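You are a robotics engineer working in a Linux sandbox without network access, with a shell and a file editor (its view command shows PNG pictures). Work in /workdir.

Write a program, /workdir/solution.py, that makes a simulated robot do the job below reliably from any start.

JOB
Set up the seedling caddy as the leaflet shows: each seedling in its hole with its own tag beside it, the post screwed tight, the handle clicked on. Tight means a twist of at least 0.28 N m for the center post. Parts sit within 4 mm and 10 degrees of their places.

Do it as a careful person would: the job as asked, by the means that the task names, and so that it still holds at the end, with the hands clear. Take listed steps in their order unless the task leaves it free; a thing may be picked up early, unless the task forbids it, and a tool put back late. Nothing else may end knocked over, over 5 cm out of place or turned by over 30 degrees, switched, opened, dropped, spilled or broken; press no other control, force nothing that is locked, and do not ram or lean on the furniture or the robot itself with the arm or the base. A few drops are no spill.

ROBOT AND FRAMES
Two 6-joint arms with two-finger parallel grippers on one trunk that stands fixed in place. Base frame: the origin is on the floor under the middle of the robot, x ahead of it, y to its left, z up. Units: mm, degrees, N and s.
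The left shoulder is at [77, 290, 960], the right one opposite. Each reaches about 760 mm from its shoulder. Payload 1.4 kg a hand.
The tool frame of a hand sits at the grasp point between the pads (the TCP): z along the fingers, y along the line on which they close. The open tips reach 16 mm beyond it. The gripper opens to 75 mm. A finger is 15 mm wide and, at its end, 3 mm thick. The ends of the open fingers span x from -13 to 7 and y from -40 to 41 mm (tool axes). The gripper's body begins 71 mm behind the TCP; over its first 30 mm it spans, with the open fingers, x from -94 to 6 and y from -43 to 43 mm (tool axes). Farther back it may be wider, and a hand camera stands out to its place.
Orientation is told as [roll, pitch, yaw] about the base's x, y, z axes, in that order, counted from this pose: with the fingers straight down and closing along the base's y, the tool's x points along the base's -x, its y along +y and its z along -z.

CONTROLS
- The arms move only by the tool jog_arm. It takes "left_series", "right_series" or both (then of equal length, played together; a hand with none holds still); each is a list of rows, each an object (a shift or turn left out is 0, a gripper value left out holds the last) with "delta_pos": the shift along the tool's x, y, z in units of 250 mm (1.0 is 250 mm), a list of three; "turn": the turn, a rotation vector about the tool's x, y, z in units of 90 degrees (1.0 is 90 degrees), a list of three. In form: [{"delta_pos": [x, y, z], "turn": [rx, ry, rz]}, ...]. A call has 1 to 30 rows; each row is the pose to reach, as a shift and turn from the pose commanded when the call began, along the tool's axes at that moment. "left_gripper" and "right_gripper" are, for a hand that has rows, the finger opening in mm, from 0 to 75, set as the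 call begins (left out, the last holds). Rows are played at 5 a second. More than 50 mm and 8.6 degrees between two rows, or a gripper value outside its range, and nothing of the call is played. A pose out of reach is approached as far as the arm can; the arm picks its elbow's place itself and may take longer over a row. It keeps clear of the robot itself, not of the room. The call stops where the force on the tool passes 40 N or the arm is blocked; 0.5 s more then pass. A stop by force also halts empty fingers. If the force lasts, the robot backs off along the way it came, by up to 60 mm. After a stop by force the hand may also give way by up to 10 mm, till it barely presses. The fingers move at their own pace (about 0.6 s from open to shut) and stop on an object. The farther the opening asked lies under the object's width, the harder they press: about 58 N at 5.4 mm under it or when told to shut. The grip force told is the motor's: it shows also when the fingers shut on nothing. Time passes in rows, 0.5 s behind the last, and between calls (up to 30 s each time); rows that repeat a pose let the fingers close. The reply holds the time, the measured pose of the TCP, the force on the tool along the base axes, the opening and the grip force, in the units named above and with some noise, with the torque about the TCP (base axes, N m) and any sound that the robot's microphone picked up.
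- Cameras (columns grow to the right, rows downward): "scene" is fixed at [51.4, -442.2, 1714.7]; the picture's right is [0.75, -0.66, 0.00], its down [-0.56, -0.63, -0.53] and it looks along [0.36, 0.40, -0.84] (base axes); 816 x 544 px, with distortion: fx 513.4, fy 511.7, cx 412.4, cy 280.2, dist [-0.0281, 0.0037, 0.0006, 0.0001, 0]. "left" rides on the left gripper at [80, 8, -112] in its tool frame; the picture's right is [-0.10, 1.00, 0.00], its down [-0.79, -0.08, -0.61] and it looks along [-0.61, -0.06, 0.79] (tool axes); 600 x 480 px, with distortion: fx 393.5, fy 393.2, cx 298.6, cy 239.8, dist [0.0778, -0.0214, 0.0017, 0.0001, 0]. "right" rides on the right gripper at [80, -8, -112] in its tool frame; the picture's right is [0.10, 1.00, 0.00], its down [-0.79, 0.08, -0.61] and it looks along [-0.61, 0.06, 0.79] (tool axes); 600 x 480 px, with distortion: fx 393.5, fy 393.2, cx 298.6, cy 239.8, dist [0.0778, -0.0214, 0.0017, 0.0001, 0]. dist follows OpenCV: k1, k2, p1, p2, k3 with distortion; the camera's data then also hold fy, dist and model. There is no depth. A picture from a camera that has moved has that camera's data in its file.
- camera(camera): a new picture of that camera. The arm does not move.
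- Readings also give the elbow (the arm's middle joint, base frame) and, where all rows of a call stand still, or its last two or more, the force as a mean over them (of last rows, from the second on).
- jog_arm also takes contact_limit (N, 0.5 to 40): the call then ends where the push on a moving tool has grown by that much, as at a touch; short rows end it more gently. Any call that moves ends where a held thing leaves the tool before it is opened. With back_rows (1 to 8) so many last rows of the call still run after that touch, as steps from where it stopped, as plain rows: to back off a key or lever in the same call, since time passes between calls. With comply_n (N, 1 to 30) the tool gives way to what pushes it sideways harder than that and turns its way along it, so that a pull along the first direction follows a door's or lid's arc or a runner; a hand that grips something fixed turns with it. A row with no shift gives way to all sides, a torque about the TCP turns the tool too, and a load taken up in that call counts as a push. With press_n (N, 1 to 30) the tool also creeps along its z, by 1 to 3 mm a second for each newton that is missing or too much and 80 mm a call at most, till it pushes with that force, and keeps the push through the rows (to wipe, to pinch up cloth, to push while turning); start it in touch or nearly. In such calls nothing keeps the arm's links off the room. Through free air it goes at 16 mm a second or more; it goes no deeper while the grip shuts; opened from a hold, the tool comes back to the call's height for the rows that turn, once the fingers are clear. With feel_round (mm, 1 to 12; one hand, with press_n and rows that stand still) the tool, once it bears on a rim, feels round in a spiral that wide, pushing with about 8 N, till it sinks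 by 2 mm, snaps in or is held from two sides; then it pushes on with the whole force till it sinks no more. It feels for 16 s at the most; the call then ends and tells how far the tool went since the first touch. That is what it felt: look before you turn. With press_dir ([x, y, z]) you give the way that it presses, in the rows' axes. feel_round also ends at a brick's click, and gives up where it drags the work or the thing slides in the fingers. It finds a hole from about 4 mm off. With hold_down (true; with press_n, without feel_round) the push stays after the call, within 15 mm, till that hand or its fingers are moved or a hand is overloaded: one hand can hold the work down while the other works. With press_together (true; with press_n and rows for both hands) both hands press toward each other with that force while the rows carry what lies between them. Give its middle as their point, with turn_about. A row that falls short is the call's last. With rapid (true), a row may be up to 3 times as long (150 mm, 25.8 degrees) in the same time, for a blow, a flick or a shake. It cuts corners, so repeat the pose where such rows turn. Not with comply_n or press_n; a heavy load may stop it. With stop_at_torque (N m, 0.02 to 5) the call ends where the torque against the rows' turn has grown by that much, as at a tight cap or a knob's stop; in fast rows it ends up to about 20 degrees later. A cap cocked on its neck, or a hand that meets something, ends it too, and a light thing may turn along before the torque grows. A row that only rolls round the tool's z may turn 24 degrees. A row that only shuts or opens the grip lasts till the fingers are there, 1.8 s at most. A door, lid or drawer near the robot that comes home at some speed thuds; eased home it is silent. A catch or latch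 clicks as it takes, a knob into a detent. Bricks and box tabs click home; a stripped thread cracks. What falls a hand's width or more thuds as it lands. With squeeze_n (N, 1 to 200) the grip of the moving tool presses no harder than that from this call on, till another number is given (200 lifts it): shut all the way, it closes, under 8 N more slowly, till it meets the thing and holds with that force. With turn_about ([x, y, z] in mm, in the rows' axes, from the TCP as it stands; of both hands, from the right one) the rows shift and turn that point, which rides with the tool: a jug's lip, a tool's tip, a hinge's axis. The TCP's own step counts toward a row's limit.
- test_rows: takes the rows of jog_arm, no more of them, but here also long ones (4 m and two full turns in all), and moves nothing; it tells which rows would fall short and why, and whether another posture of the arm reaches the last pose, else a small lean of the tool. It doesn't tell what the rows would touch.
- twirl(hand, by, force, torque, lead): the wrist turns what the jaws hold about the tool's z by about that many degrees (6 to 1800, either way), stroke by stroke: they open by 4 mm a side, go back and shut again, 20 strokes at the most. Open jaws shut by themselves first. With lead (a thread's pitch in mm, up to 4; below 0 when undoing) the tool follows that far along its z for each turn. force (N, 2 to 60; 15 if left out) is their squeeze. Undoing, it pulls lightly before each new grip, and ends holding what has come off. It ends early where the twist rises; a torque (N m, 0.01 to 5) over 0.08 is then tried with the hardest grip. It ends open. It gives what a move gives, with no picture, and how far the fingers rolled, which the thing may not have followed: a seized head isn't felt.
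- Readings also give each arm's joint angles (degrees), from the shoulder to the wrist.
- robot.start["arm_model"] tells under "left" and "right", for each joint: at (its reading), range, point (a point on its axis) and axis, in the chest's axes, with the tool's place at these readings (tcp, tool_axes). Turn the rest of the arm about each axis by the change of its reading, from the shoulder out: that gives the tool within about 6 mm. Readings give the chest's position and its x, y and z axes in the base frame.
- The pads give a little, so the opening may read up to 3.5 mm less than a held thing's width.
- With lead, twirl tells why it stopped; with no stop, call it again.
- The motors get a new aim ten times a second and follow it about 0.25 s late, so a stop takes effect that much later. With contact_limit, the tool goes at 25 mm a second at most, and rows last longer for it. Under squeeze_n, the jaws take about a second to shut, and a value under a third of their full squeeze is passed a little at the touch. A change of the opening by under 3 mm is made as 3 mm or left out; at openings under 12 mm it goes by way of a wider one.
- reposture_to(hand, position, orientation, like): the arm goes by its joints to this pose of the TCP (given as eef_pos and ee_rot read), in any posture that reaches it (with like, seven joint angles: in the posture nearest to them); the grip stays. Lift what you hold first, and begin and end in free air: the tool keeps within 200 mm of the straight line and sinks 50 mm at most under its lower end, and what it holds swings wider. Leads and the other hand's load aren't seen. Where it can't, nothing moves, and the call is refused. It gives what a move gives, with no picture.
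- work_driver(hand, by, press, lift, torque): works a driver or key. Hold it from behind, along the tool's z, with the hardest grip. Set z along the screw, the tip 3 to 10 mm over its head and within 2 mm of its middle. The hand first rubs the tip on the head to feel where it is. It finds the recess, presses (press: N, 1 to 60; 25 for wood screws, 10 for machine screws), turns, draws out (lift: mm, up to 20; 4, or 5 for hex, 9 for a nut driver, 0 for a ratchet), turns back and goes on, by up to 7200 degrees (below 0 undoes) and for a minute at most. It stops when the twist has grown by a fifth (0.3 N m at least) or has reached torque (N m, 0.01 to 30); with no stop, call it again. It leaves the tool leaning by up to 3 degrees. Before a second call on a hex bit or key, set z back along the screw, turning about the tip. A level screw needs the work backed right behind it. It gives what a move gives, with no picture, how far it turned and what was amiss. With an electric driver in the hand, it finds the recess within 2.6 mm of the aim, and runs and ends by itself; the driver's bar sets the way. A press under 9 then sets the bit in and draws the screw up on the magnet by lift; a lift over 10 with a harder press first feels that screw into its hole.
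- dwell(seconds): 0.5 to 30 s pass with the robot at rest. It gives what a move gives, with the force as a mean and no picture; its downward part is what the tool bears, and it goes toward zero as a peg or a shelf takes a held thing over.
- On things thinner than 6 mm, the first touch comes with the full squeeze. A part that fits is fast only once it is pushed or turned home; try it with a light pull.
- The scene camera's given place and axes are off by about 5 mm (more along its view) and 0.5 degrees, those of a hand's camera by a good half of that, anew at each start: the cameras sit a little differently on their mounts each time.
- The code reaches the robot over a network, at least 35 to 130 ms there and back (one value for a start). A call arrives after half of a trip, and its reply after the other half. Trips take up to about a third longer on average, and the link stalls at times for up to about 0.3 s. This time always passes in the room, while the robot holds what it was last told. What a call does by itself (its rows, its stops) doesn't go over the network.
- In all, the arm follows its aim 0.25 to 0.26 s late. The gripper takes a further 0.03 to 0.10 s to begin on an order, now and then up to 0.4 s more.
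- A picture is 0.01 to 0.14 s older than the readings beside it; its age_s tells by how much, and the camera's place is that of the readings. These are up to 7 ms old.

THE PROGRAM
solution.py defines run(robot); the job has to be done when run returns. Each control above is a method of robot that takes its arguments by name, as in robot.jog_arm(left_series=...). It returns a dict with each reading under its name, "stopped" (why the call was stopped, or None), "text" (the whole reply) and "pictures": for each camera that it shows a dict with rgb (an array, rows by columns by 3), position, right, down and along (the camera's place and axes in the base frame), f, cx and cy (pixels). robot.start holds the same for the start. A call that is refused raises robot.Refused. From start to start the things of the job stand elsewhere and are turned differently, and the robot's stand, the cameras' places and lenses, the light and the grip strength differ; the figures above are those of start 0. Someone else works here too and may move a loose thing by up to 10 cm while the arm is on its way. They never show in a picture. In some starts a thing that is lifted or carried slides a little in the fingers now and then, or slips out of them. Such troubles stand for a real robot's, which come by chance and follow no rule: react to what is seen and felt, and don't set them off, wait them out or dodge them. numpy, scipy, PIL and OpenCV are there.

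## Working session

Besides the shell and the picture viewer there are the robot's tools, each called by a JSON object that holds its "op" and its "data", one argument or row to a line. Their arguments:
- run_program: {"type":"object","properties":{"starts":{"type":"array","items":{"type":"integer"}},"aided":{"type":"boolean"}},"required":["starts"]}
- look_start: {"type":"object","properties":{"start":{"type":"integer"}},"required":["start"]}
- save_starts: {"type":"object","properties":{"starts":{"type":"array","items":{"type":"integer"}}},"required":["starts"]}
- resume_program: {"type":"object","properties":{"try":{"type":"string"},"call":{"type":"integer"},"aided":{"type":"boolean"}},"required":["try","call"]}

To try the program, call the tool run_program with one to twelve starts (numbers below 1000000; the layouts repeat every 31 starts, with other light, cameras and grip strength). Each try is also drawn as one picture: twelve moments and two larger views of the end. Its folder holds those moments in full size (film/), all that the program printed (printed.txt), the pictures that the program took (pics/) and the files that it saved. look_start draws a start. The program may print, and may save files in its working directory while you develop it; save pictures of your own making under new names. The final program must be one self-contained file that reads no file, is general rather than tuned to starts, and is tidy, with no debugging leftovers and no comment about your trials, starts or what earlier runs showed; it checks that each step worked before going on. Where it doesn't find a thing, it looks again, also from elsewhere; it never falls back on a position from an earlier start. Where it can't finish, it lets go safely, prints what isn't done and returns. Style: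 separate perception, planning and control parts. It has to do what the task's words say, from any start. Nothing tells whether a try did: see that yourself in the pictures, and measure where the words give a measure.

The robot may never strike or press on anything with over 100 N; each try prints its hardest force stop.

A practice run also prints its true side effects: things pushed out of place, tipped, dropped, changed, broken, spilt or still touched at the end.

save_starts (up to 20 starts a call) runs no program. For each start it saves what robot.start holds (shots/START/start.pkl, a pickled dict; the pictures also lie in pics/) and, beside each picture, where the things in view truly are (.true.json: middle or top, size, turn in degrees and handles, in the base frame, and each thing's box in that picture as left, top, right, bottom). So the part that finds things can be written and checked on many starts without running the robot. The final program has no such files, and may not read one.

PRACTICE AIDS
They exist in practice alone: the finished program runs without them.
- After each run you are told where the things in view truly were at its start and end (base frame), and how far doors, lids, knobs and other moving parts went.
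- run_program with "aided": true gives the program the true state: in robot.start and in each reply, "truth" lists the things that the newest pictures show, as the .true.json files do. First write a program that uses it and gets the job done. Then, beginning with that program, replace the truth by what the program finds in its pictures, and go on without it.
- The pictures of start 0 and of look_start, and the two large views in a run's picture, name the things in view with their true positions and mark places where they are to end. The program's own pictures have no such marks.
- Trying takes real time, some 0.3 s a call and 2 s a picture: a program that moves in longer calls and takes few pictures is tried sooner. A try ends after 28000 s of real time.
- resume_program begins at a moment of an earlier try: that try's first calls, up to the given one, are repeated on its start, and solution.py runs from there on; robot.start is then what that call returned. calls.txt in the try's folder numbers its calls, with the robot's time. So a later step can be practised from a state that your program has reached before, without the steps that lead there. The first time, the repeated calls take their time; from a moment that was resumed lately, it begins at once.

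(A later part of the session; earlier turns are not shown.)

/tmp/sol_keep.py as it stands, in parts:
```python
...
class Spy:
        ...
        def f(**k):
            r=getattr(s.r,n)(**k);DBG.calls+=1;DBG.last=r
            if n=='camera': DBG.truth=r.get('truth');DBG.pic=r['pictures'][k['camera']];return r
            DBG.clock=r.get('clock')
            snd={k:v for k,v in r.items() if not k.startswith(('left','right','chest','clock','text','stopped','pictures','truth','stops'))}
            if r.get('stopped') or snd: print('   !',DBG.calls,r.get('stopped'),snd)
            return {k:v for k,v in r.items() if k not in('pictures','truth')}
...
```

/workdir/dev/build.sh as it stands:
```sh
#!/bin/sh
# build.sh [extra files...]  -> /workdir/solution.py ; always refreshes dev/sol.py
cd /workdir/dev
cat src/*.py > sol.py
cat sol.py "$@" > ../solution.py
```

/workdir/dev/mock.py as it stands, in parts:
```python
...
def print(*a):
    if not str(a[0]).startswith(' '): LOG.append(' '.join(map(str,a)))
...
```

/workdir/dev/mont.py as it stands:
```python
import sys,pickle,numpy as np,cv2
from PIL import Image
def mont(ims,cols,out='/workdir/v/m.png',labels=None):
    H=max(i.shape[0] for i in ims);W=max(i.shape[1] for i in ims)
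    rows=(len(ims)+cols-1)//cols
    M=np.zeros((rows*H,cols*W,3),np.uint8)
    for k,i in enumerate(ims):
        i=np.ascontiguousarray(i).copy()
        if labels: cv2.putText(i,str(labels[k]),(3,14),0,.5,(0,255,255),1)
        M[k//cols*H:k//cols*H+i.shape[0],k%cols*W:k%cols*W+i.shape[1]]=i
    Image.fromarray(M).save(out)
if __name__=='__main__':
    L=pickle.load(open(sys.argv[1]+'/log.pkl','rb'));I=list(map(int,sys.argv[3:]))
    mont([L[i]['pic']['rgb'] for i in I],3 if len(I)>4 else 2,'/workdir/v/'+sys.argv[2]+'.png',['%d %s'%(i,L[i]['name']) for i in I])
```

View /workdir/v/m.png

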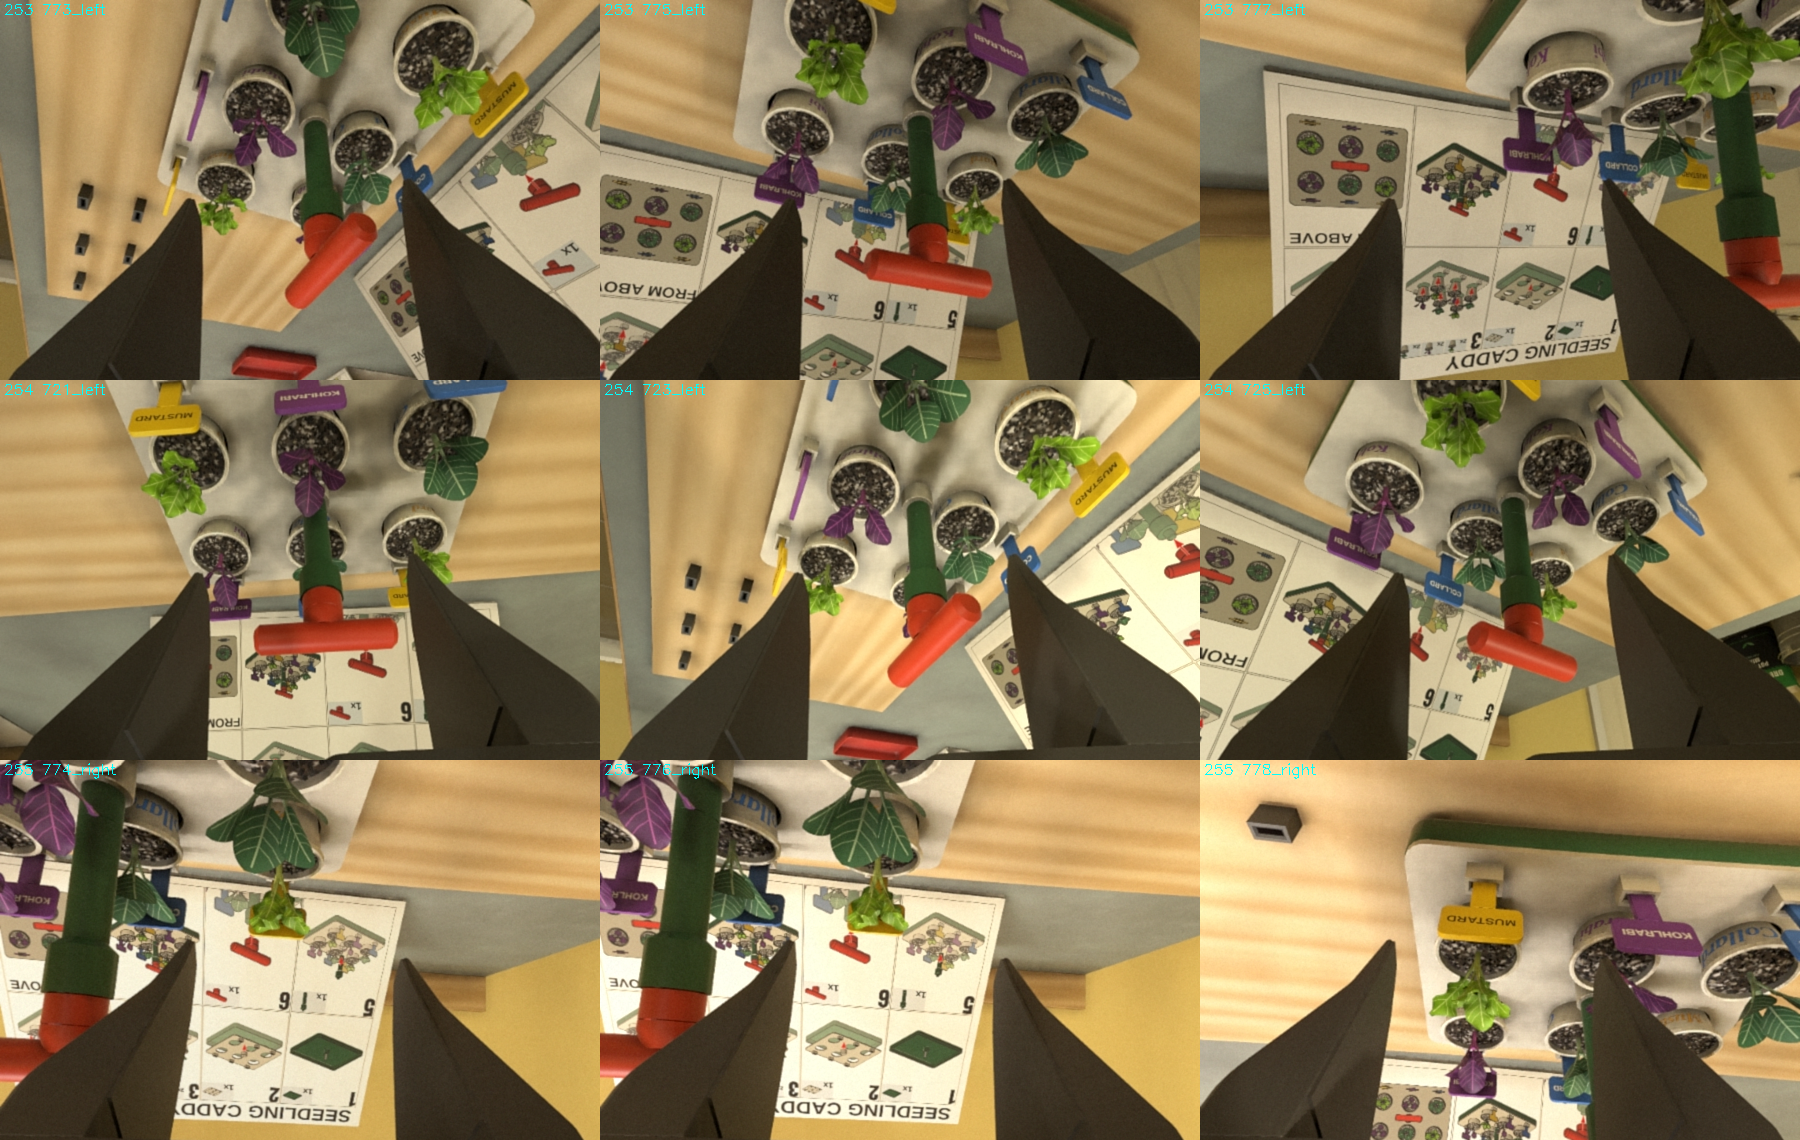

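```bash
cd /workdir/runs && head -3 055_start254/calls.txt | cut -c1-250; grep -n -i "left the tool\|out of reach\|thud\|crack" 055_start*/calls.txt | cut -c1-260 | head; for s in 249 250 251 254 258 259; do echo == $s; cat 055_start$s/printed.txt | cut -c1-140 | uniq -c; done; grep -n "reposture" 055_start25[048]/calls.txt | cut -c1-110
```

```text
1 0.8 s reposture_to
2 3.4 s jog_arm
3 4.2 s reposture_to
== 249
      1 Trouble: the mustard seedling is not where it was
      1 Trouble: the collard seedling is not where it was
      1 Trouble: the post does not go in
      1 The caddy is set up.
== 250
      1 Trouble: the hand has no clear way
      5 Trouble: there is no way to bring the mustard tag to its place
      1 The caddy is set up.
== 251
      2 Trouble: the post does not go down into its place
      1 The caddy is set up.
== 254
      1 Trouble: the left arm stopped: stopped in row 10 (left hand): the held thing left the tool; the commanded pose is now the measured one
      1 Trouble: the left arm stopped: it cannot get there
      1 The caddy is set up.
== 258
      1 Trouble: the left arm stopped: it cannot get there
      5 Trouble: the post is not where it was
      1 The caddy is set up.
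== 259
      1 Trouble: the mustard seedling is not where it was
      1 The caddy is set up.
055_start250/calls.txt:1:1 0.8 s reposture_to
055_start250/calls.txt:3:3 5.5 s reposture_to
055_start254/calls.txt:1:1 0.8 s reposture_to
055_start254/calls.txt:3:3 4.2 s reposture_to
055_start254/calls.txt:131:131 280.2 s reposture_to
055_start254/calls.txt:396:396 855.5 s reposture_to
055_start254/calls.txt:398:398 857.3 s reposture_to
055_start258/calls.txt:1:1 0.8 s reposture_to
055_start258/calls.txt:3:3 5.5 s reposture_to
055_start258/calls.txt:334:334 699.3 s reposture_to
055_start258/calls.txt:336:336 701.1 s reposture_to
```

View /workdir/runs/055_start254/film.png

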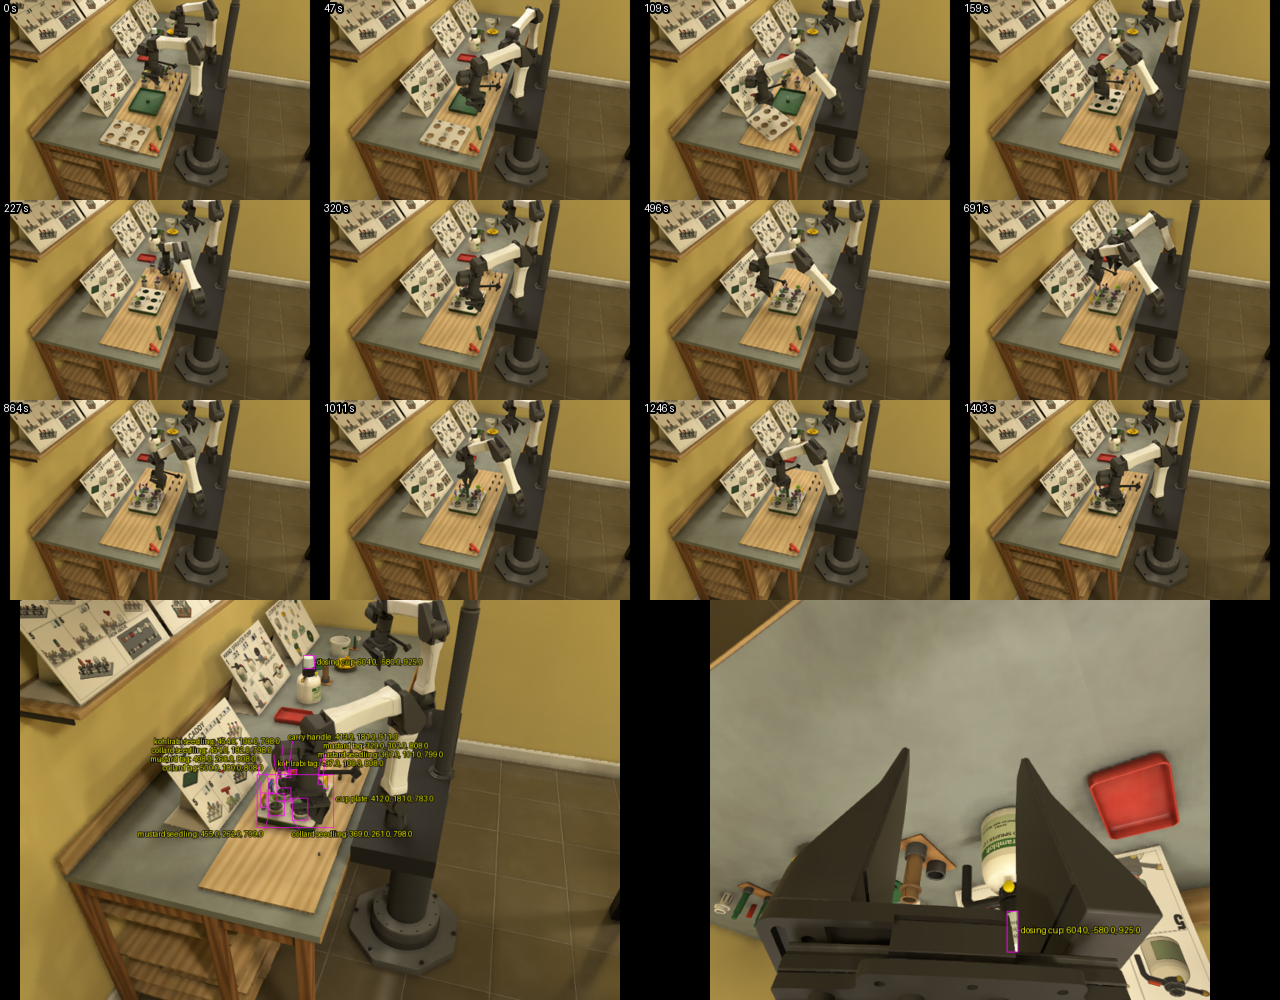

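```bash
cd /workdir/runs && sed -n 124,140p 055_start254/calls.txt | tr '\n' ';'; echo; ls 055_start254/pics | grep png | sed -n 30,50p | tr '\n' ' '; echo; cat 055_start254/pics/$(ls 055_start254/pics | grep json | sed -n 40p) | head -c 600; echo; grep -c camera 055_start254/calls.txt; ls 055_start254/pics | grep -c png
```

```text
124 267.0 s jog_arm;125 268.1 s jog_arm;126 269.9 s jog_arm;127 272.5 s jog_arm;128 272.7 s camera;129 277.6 s jog_arm;130 279.4 s jog_arm;131 280.2 s reposture_to;132 285.6 s jog_arm;133 285.7 s camera;134 288.6 s jog_arm;135 291.1 s jog_arm;136 292.3 s jog_arm;137 294.3 s jog_arm;138 294.4 s camera;139 299.8 s jog_arm;140 299.9 s camera;
115_left.png 117_left.png 129_left.png 131_left.png 141_left.png 144_left.png 157_left.png 163_right.png 168_right.png 170_right.png 179_right.png 184_left.png 193_left.png 195_left.png 205_left.png 207_left.png 216_left.png 218_left.png 227_left.png 232_right.png 238_right.png 
{"position": [356.0, -9.3, 916.8], "right": [-0.7343, 0.6783, 0.0253], "down": [0.3216, 0.3148, 0.893], "along": [0.5978, 0.6639, -0.4493], "f": 393.5, "cx": 298.6, "cy": 239.8, "fy": 393.2, "dist": [0.0778, -0.0214, 0.0017, 0.0001, 0], "model": "radial", "age_s": 0.043}
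134
137
```

```bash
cd /workdir/dev && cat > cp.py <<'EOF'
# cp.py RUN callA callB [stride]: pictures taken between two calls, labelled by call and time
import sys,glob,numpy as np,cv2
from PIL import Image
from mont import mont
run=sys.argv[1];a,b=int(sys.argv[2]),int(sys.argv[3]);st=int(sys.argv[4]) if len(sys.argv)>4 else 1
d=glob.glob('/workdir/runs/%s*'%run)[0]
cams=[l.split() for l in open(d+'/calls.txt') if 'camera' in l]
fs=sorted(glob.glob(d+'/pics/*.png'),key=lambda f:int(f.split('/')[-1].split('_')[0]))[-len(cams):]
sel=[(c,f) for c,f in zip(cams,fs) if a<=int(c[0])<=b][::st]
ims=[np.array(Image.open(f).convert('RGB'))[:380] for c,f in sel];L=['c%s %ss %s'%(c[0],c[1].split('.')[0],f.split('_')[-1][0]) for c,f in sel]
print(L)
k=1 if len(ims)<=6 else .75 if len(ims)<=12 else .55
mont([cv2.resize(i,None,fx=k,fy=k,interpolation=cv2.INTER_AREA) for i in ims],3 if len(ims)<=6 else 4 if len(ims)<=12 else 5,labels=L)
EOF
python3 cp.py 055_start254 118 150
```

```text
['c128 272s l', 'c133 285s r', 'c138 294s r', 'c140 299s r', 'c148 313s r']
```

View /workdir/v/m.png

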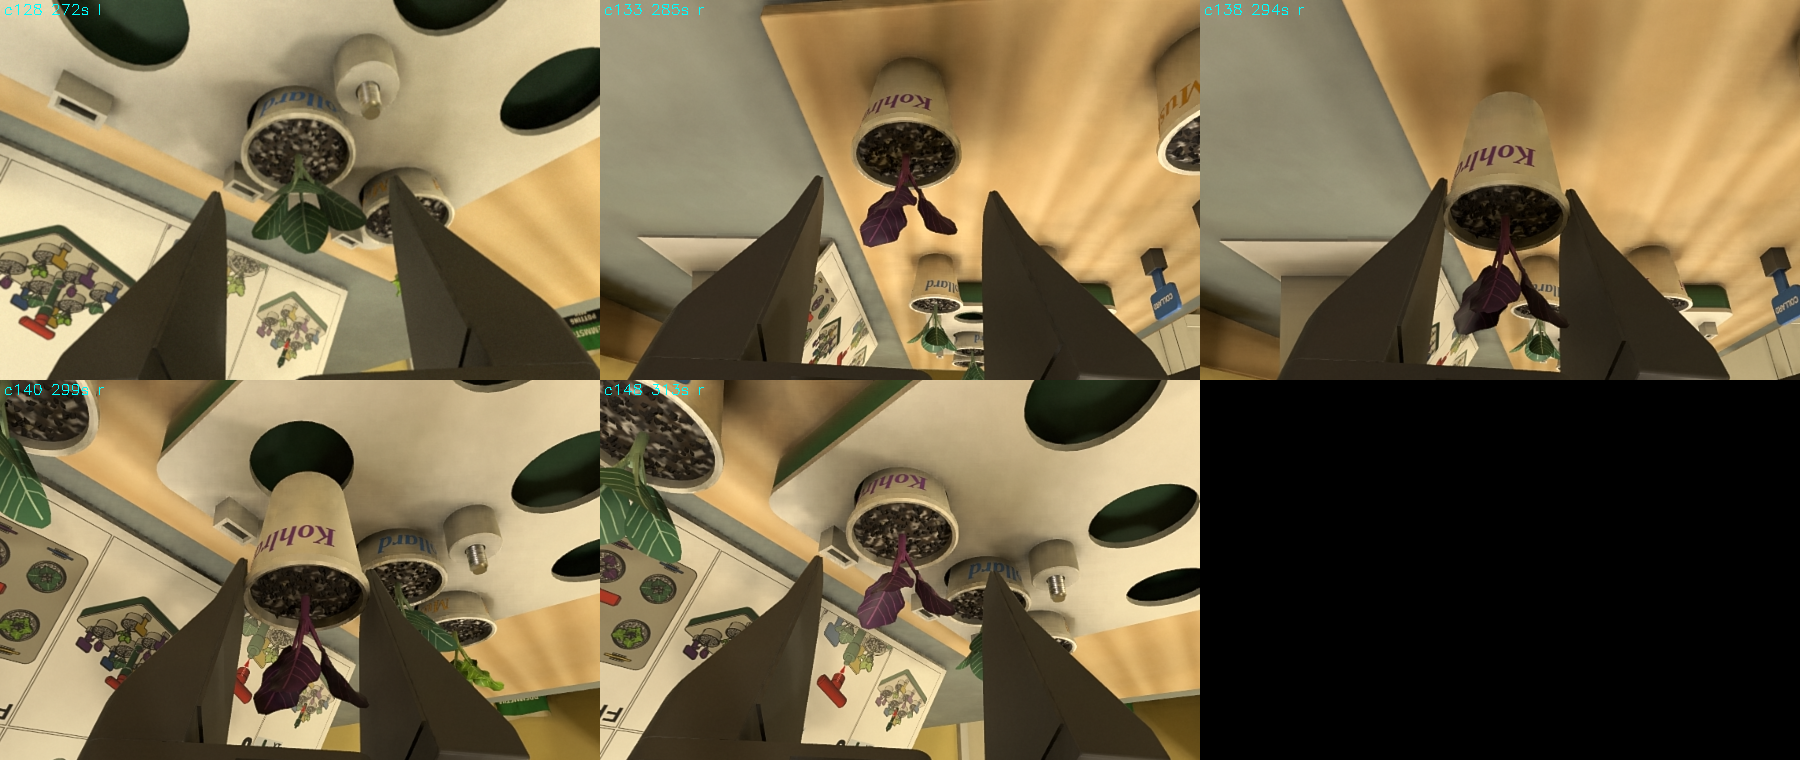

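```bash
cd /workdir/dev && python3 cp.py 055_start254 34 118
```

```text
['c35 78s l', 'c37 81s l', 'c39 86s l', 'c42 91s l', 'c49 105s l', 'c56 118s l', 'c58 121s l', 'c61 127s l', 'c68 141s l', 'c70 145s l', 'c81 167s l', 'c84 174s l', 'c92 193s l', 'c94 199s l', 'c104 218s l', 'c106 224s l', 'c114 242s l', 'c117 250s l']
```

View /workdir/v/m.png

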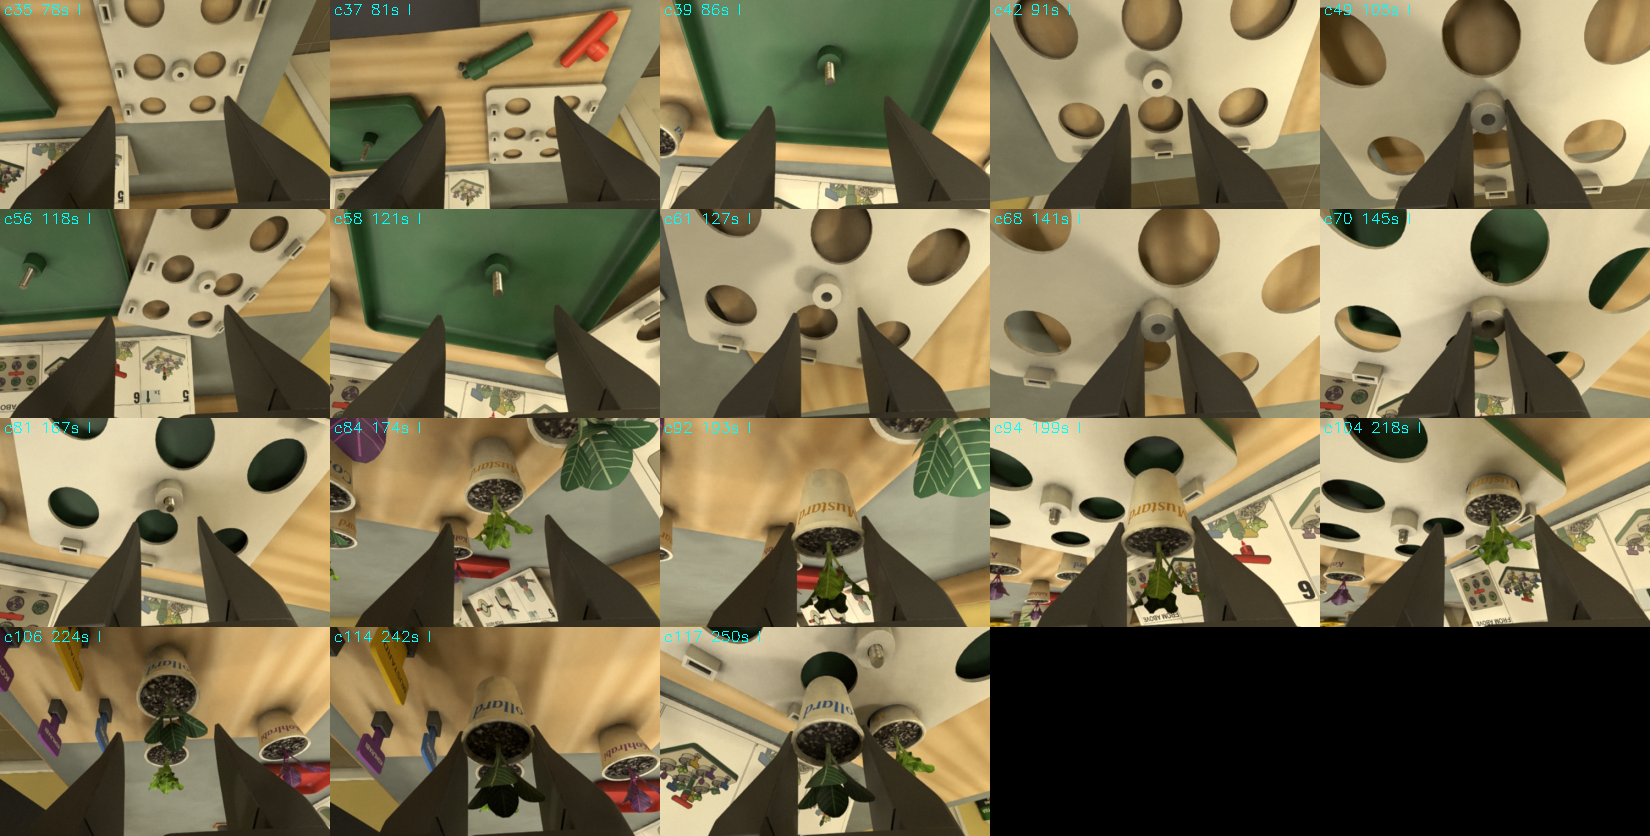

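```bash
cd /workdir/dev && python3 cp.py 055_start258 395 500; cp ../v/m.png ../v/m1.png; python3 cp.py 055_start250 165 260
```

```text
['c395 826s l', 'c398 834s r', 'c400 838s r', 'c405 850s r', 'c408 854s r', 'c414 864s l', 'c415 865s r', 'c419 875s l', 'c421 881s l', 'c424 889s r', 'c430 900s r', 'c432 905s r', 'c435 912s l', 'c440 924s l', 'c446 933s r', 'c447 933s l', 'c450 942s r', 'c455 950s r', 'c457 953s r', 'c460 960s l', 'c465 971s l', 'c471 981s r', 'c472 981s l', 'c476 990s r', 'c478 997s r', 'c480 1002s r', 'c484 1013s l', 'c490 1023s l', 'c492 1028s l', 'c494 1034s l', 'c496 1038s l', 'c500 1051s l']
['c165 343s r', 'c173 356s r', 'c175 360s r', 'c183 377s r', 'c185 383s r', 'c194 399s r', 'c196 404s r', 'c201 413s r', 'c203 418s r', 'c213 438s r', 'c219 455s l', 'c227 472s l', 'c229 478s l', 'c232 485s r', 'c237 496s r', 'c243 506s l', 'c244 506s r', 'c249 522s r', 'c255 533s r', 'c257 538s r', 'c260 545s l']
```

View /workdir/v/m1.png

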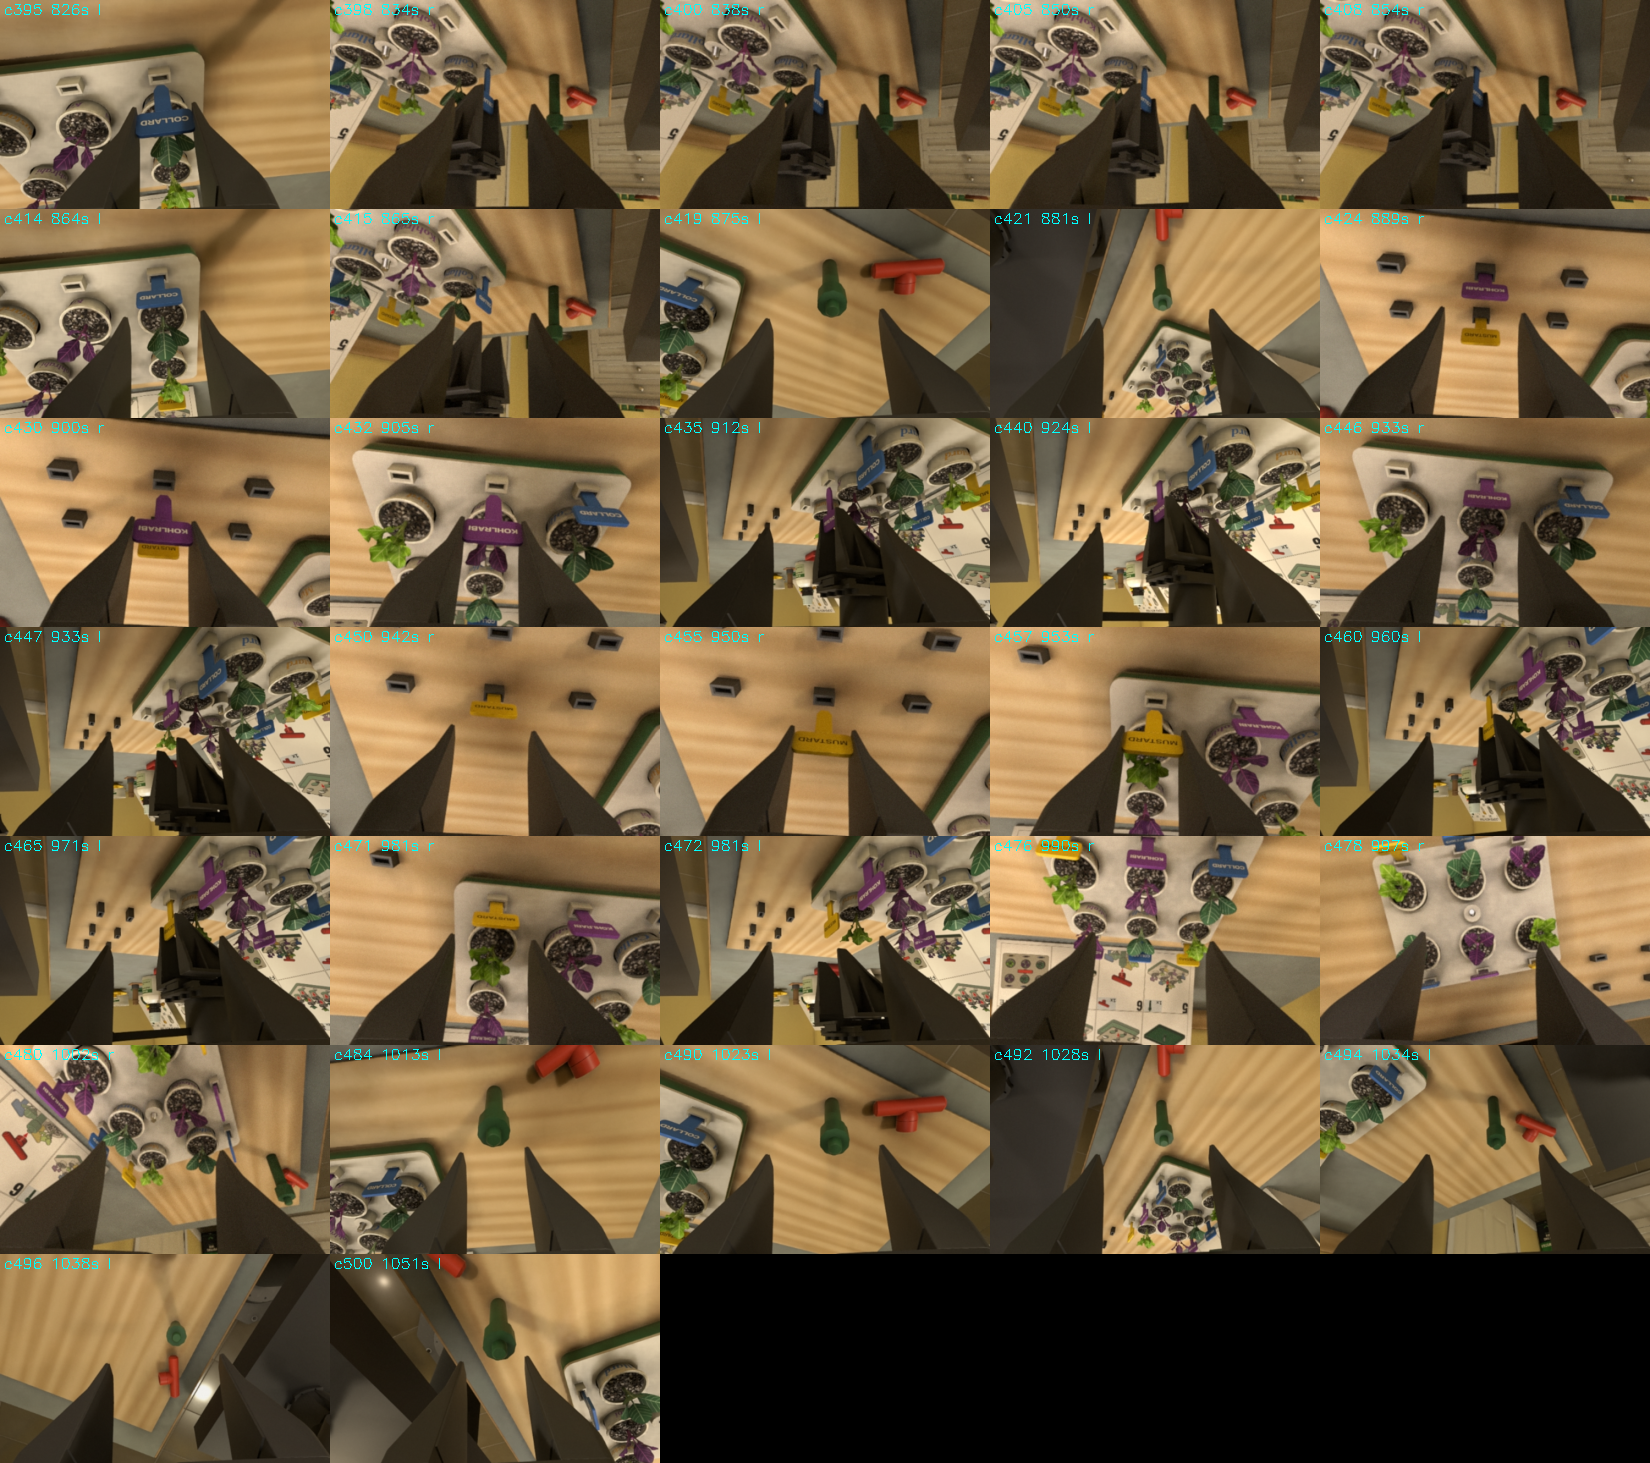

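View /workdir/v/m.png

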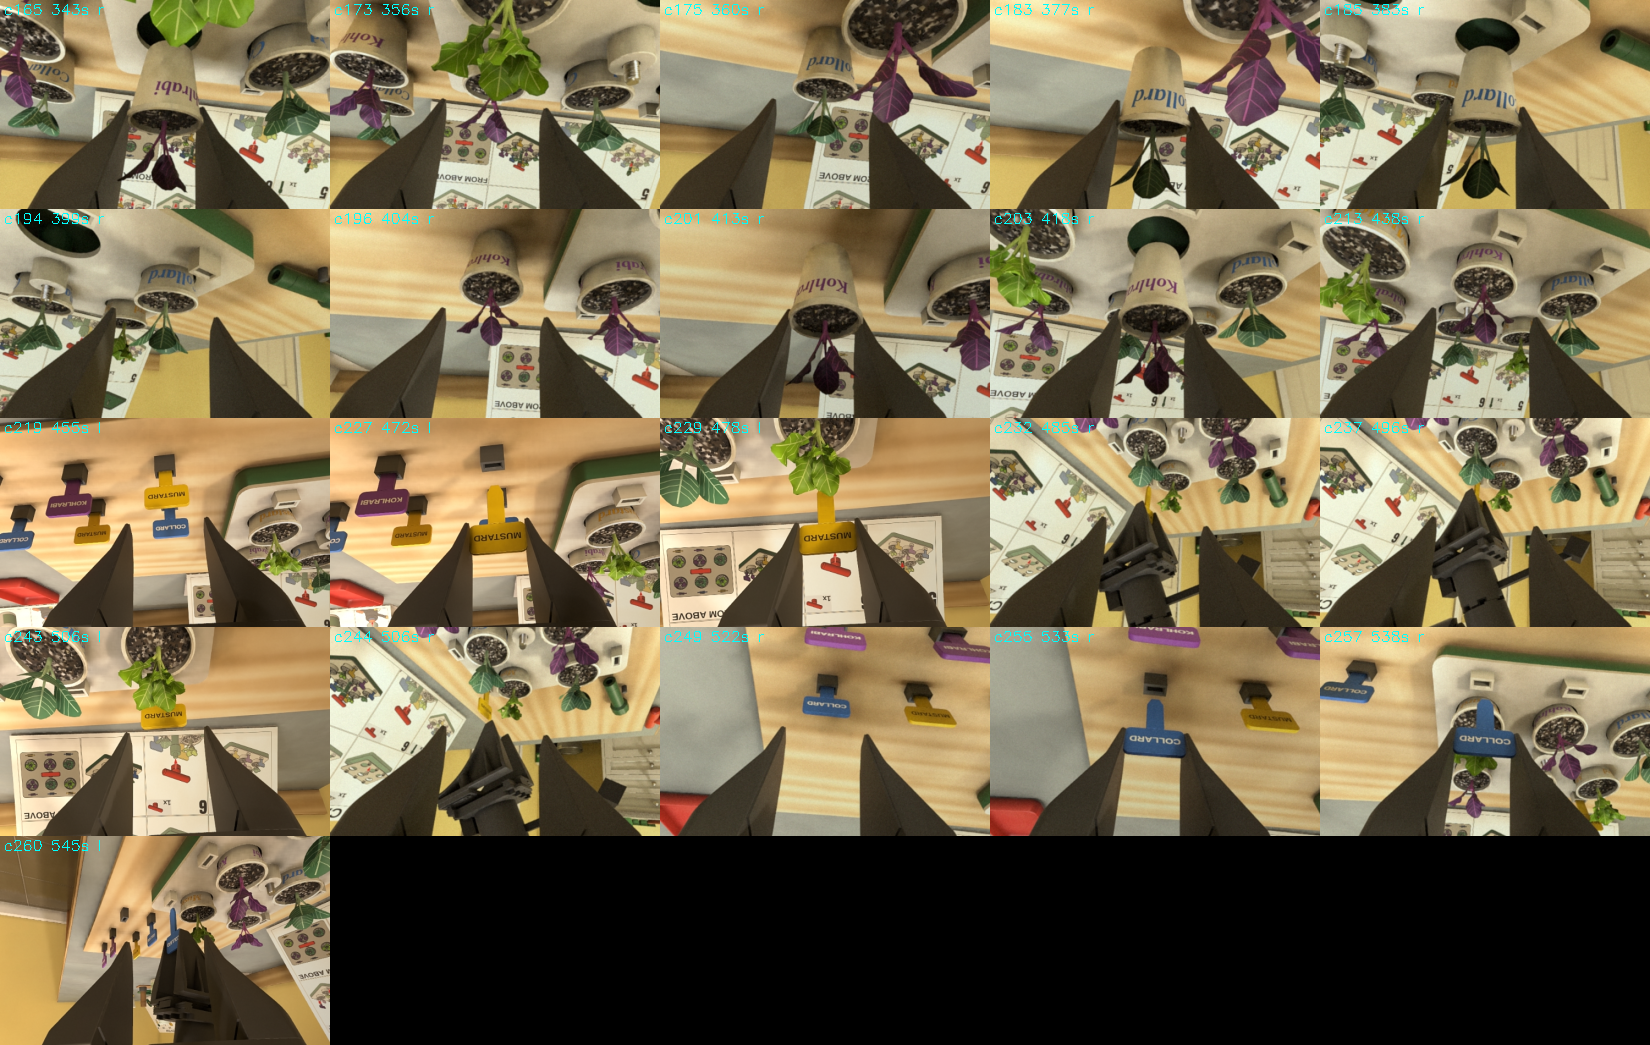

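```bash
cd /workdir/dev && cp ../solution.py /workdir/dev/clean_v11.py && cat e1.py && ./build.sh dbg.py e1.py
```

```text
def run(robot):
    j=begin(robot);go_on(j,0)
```

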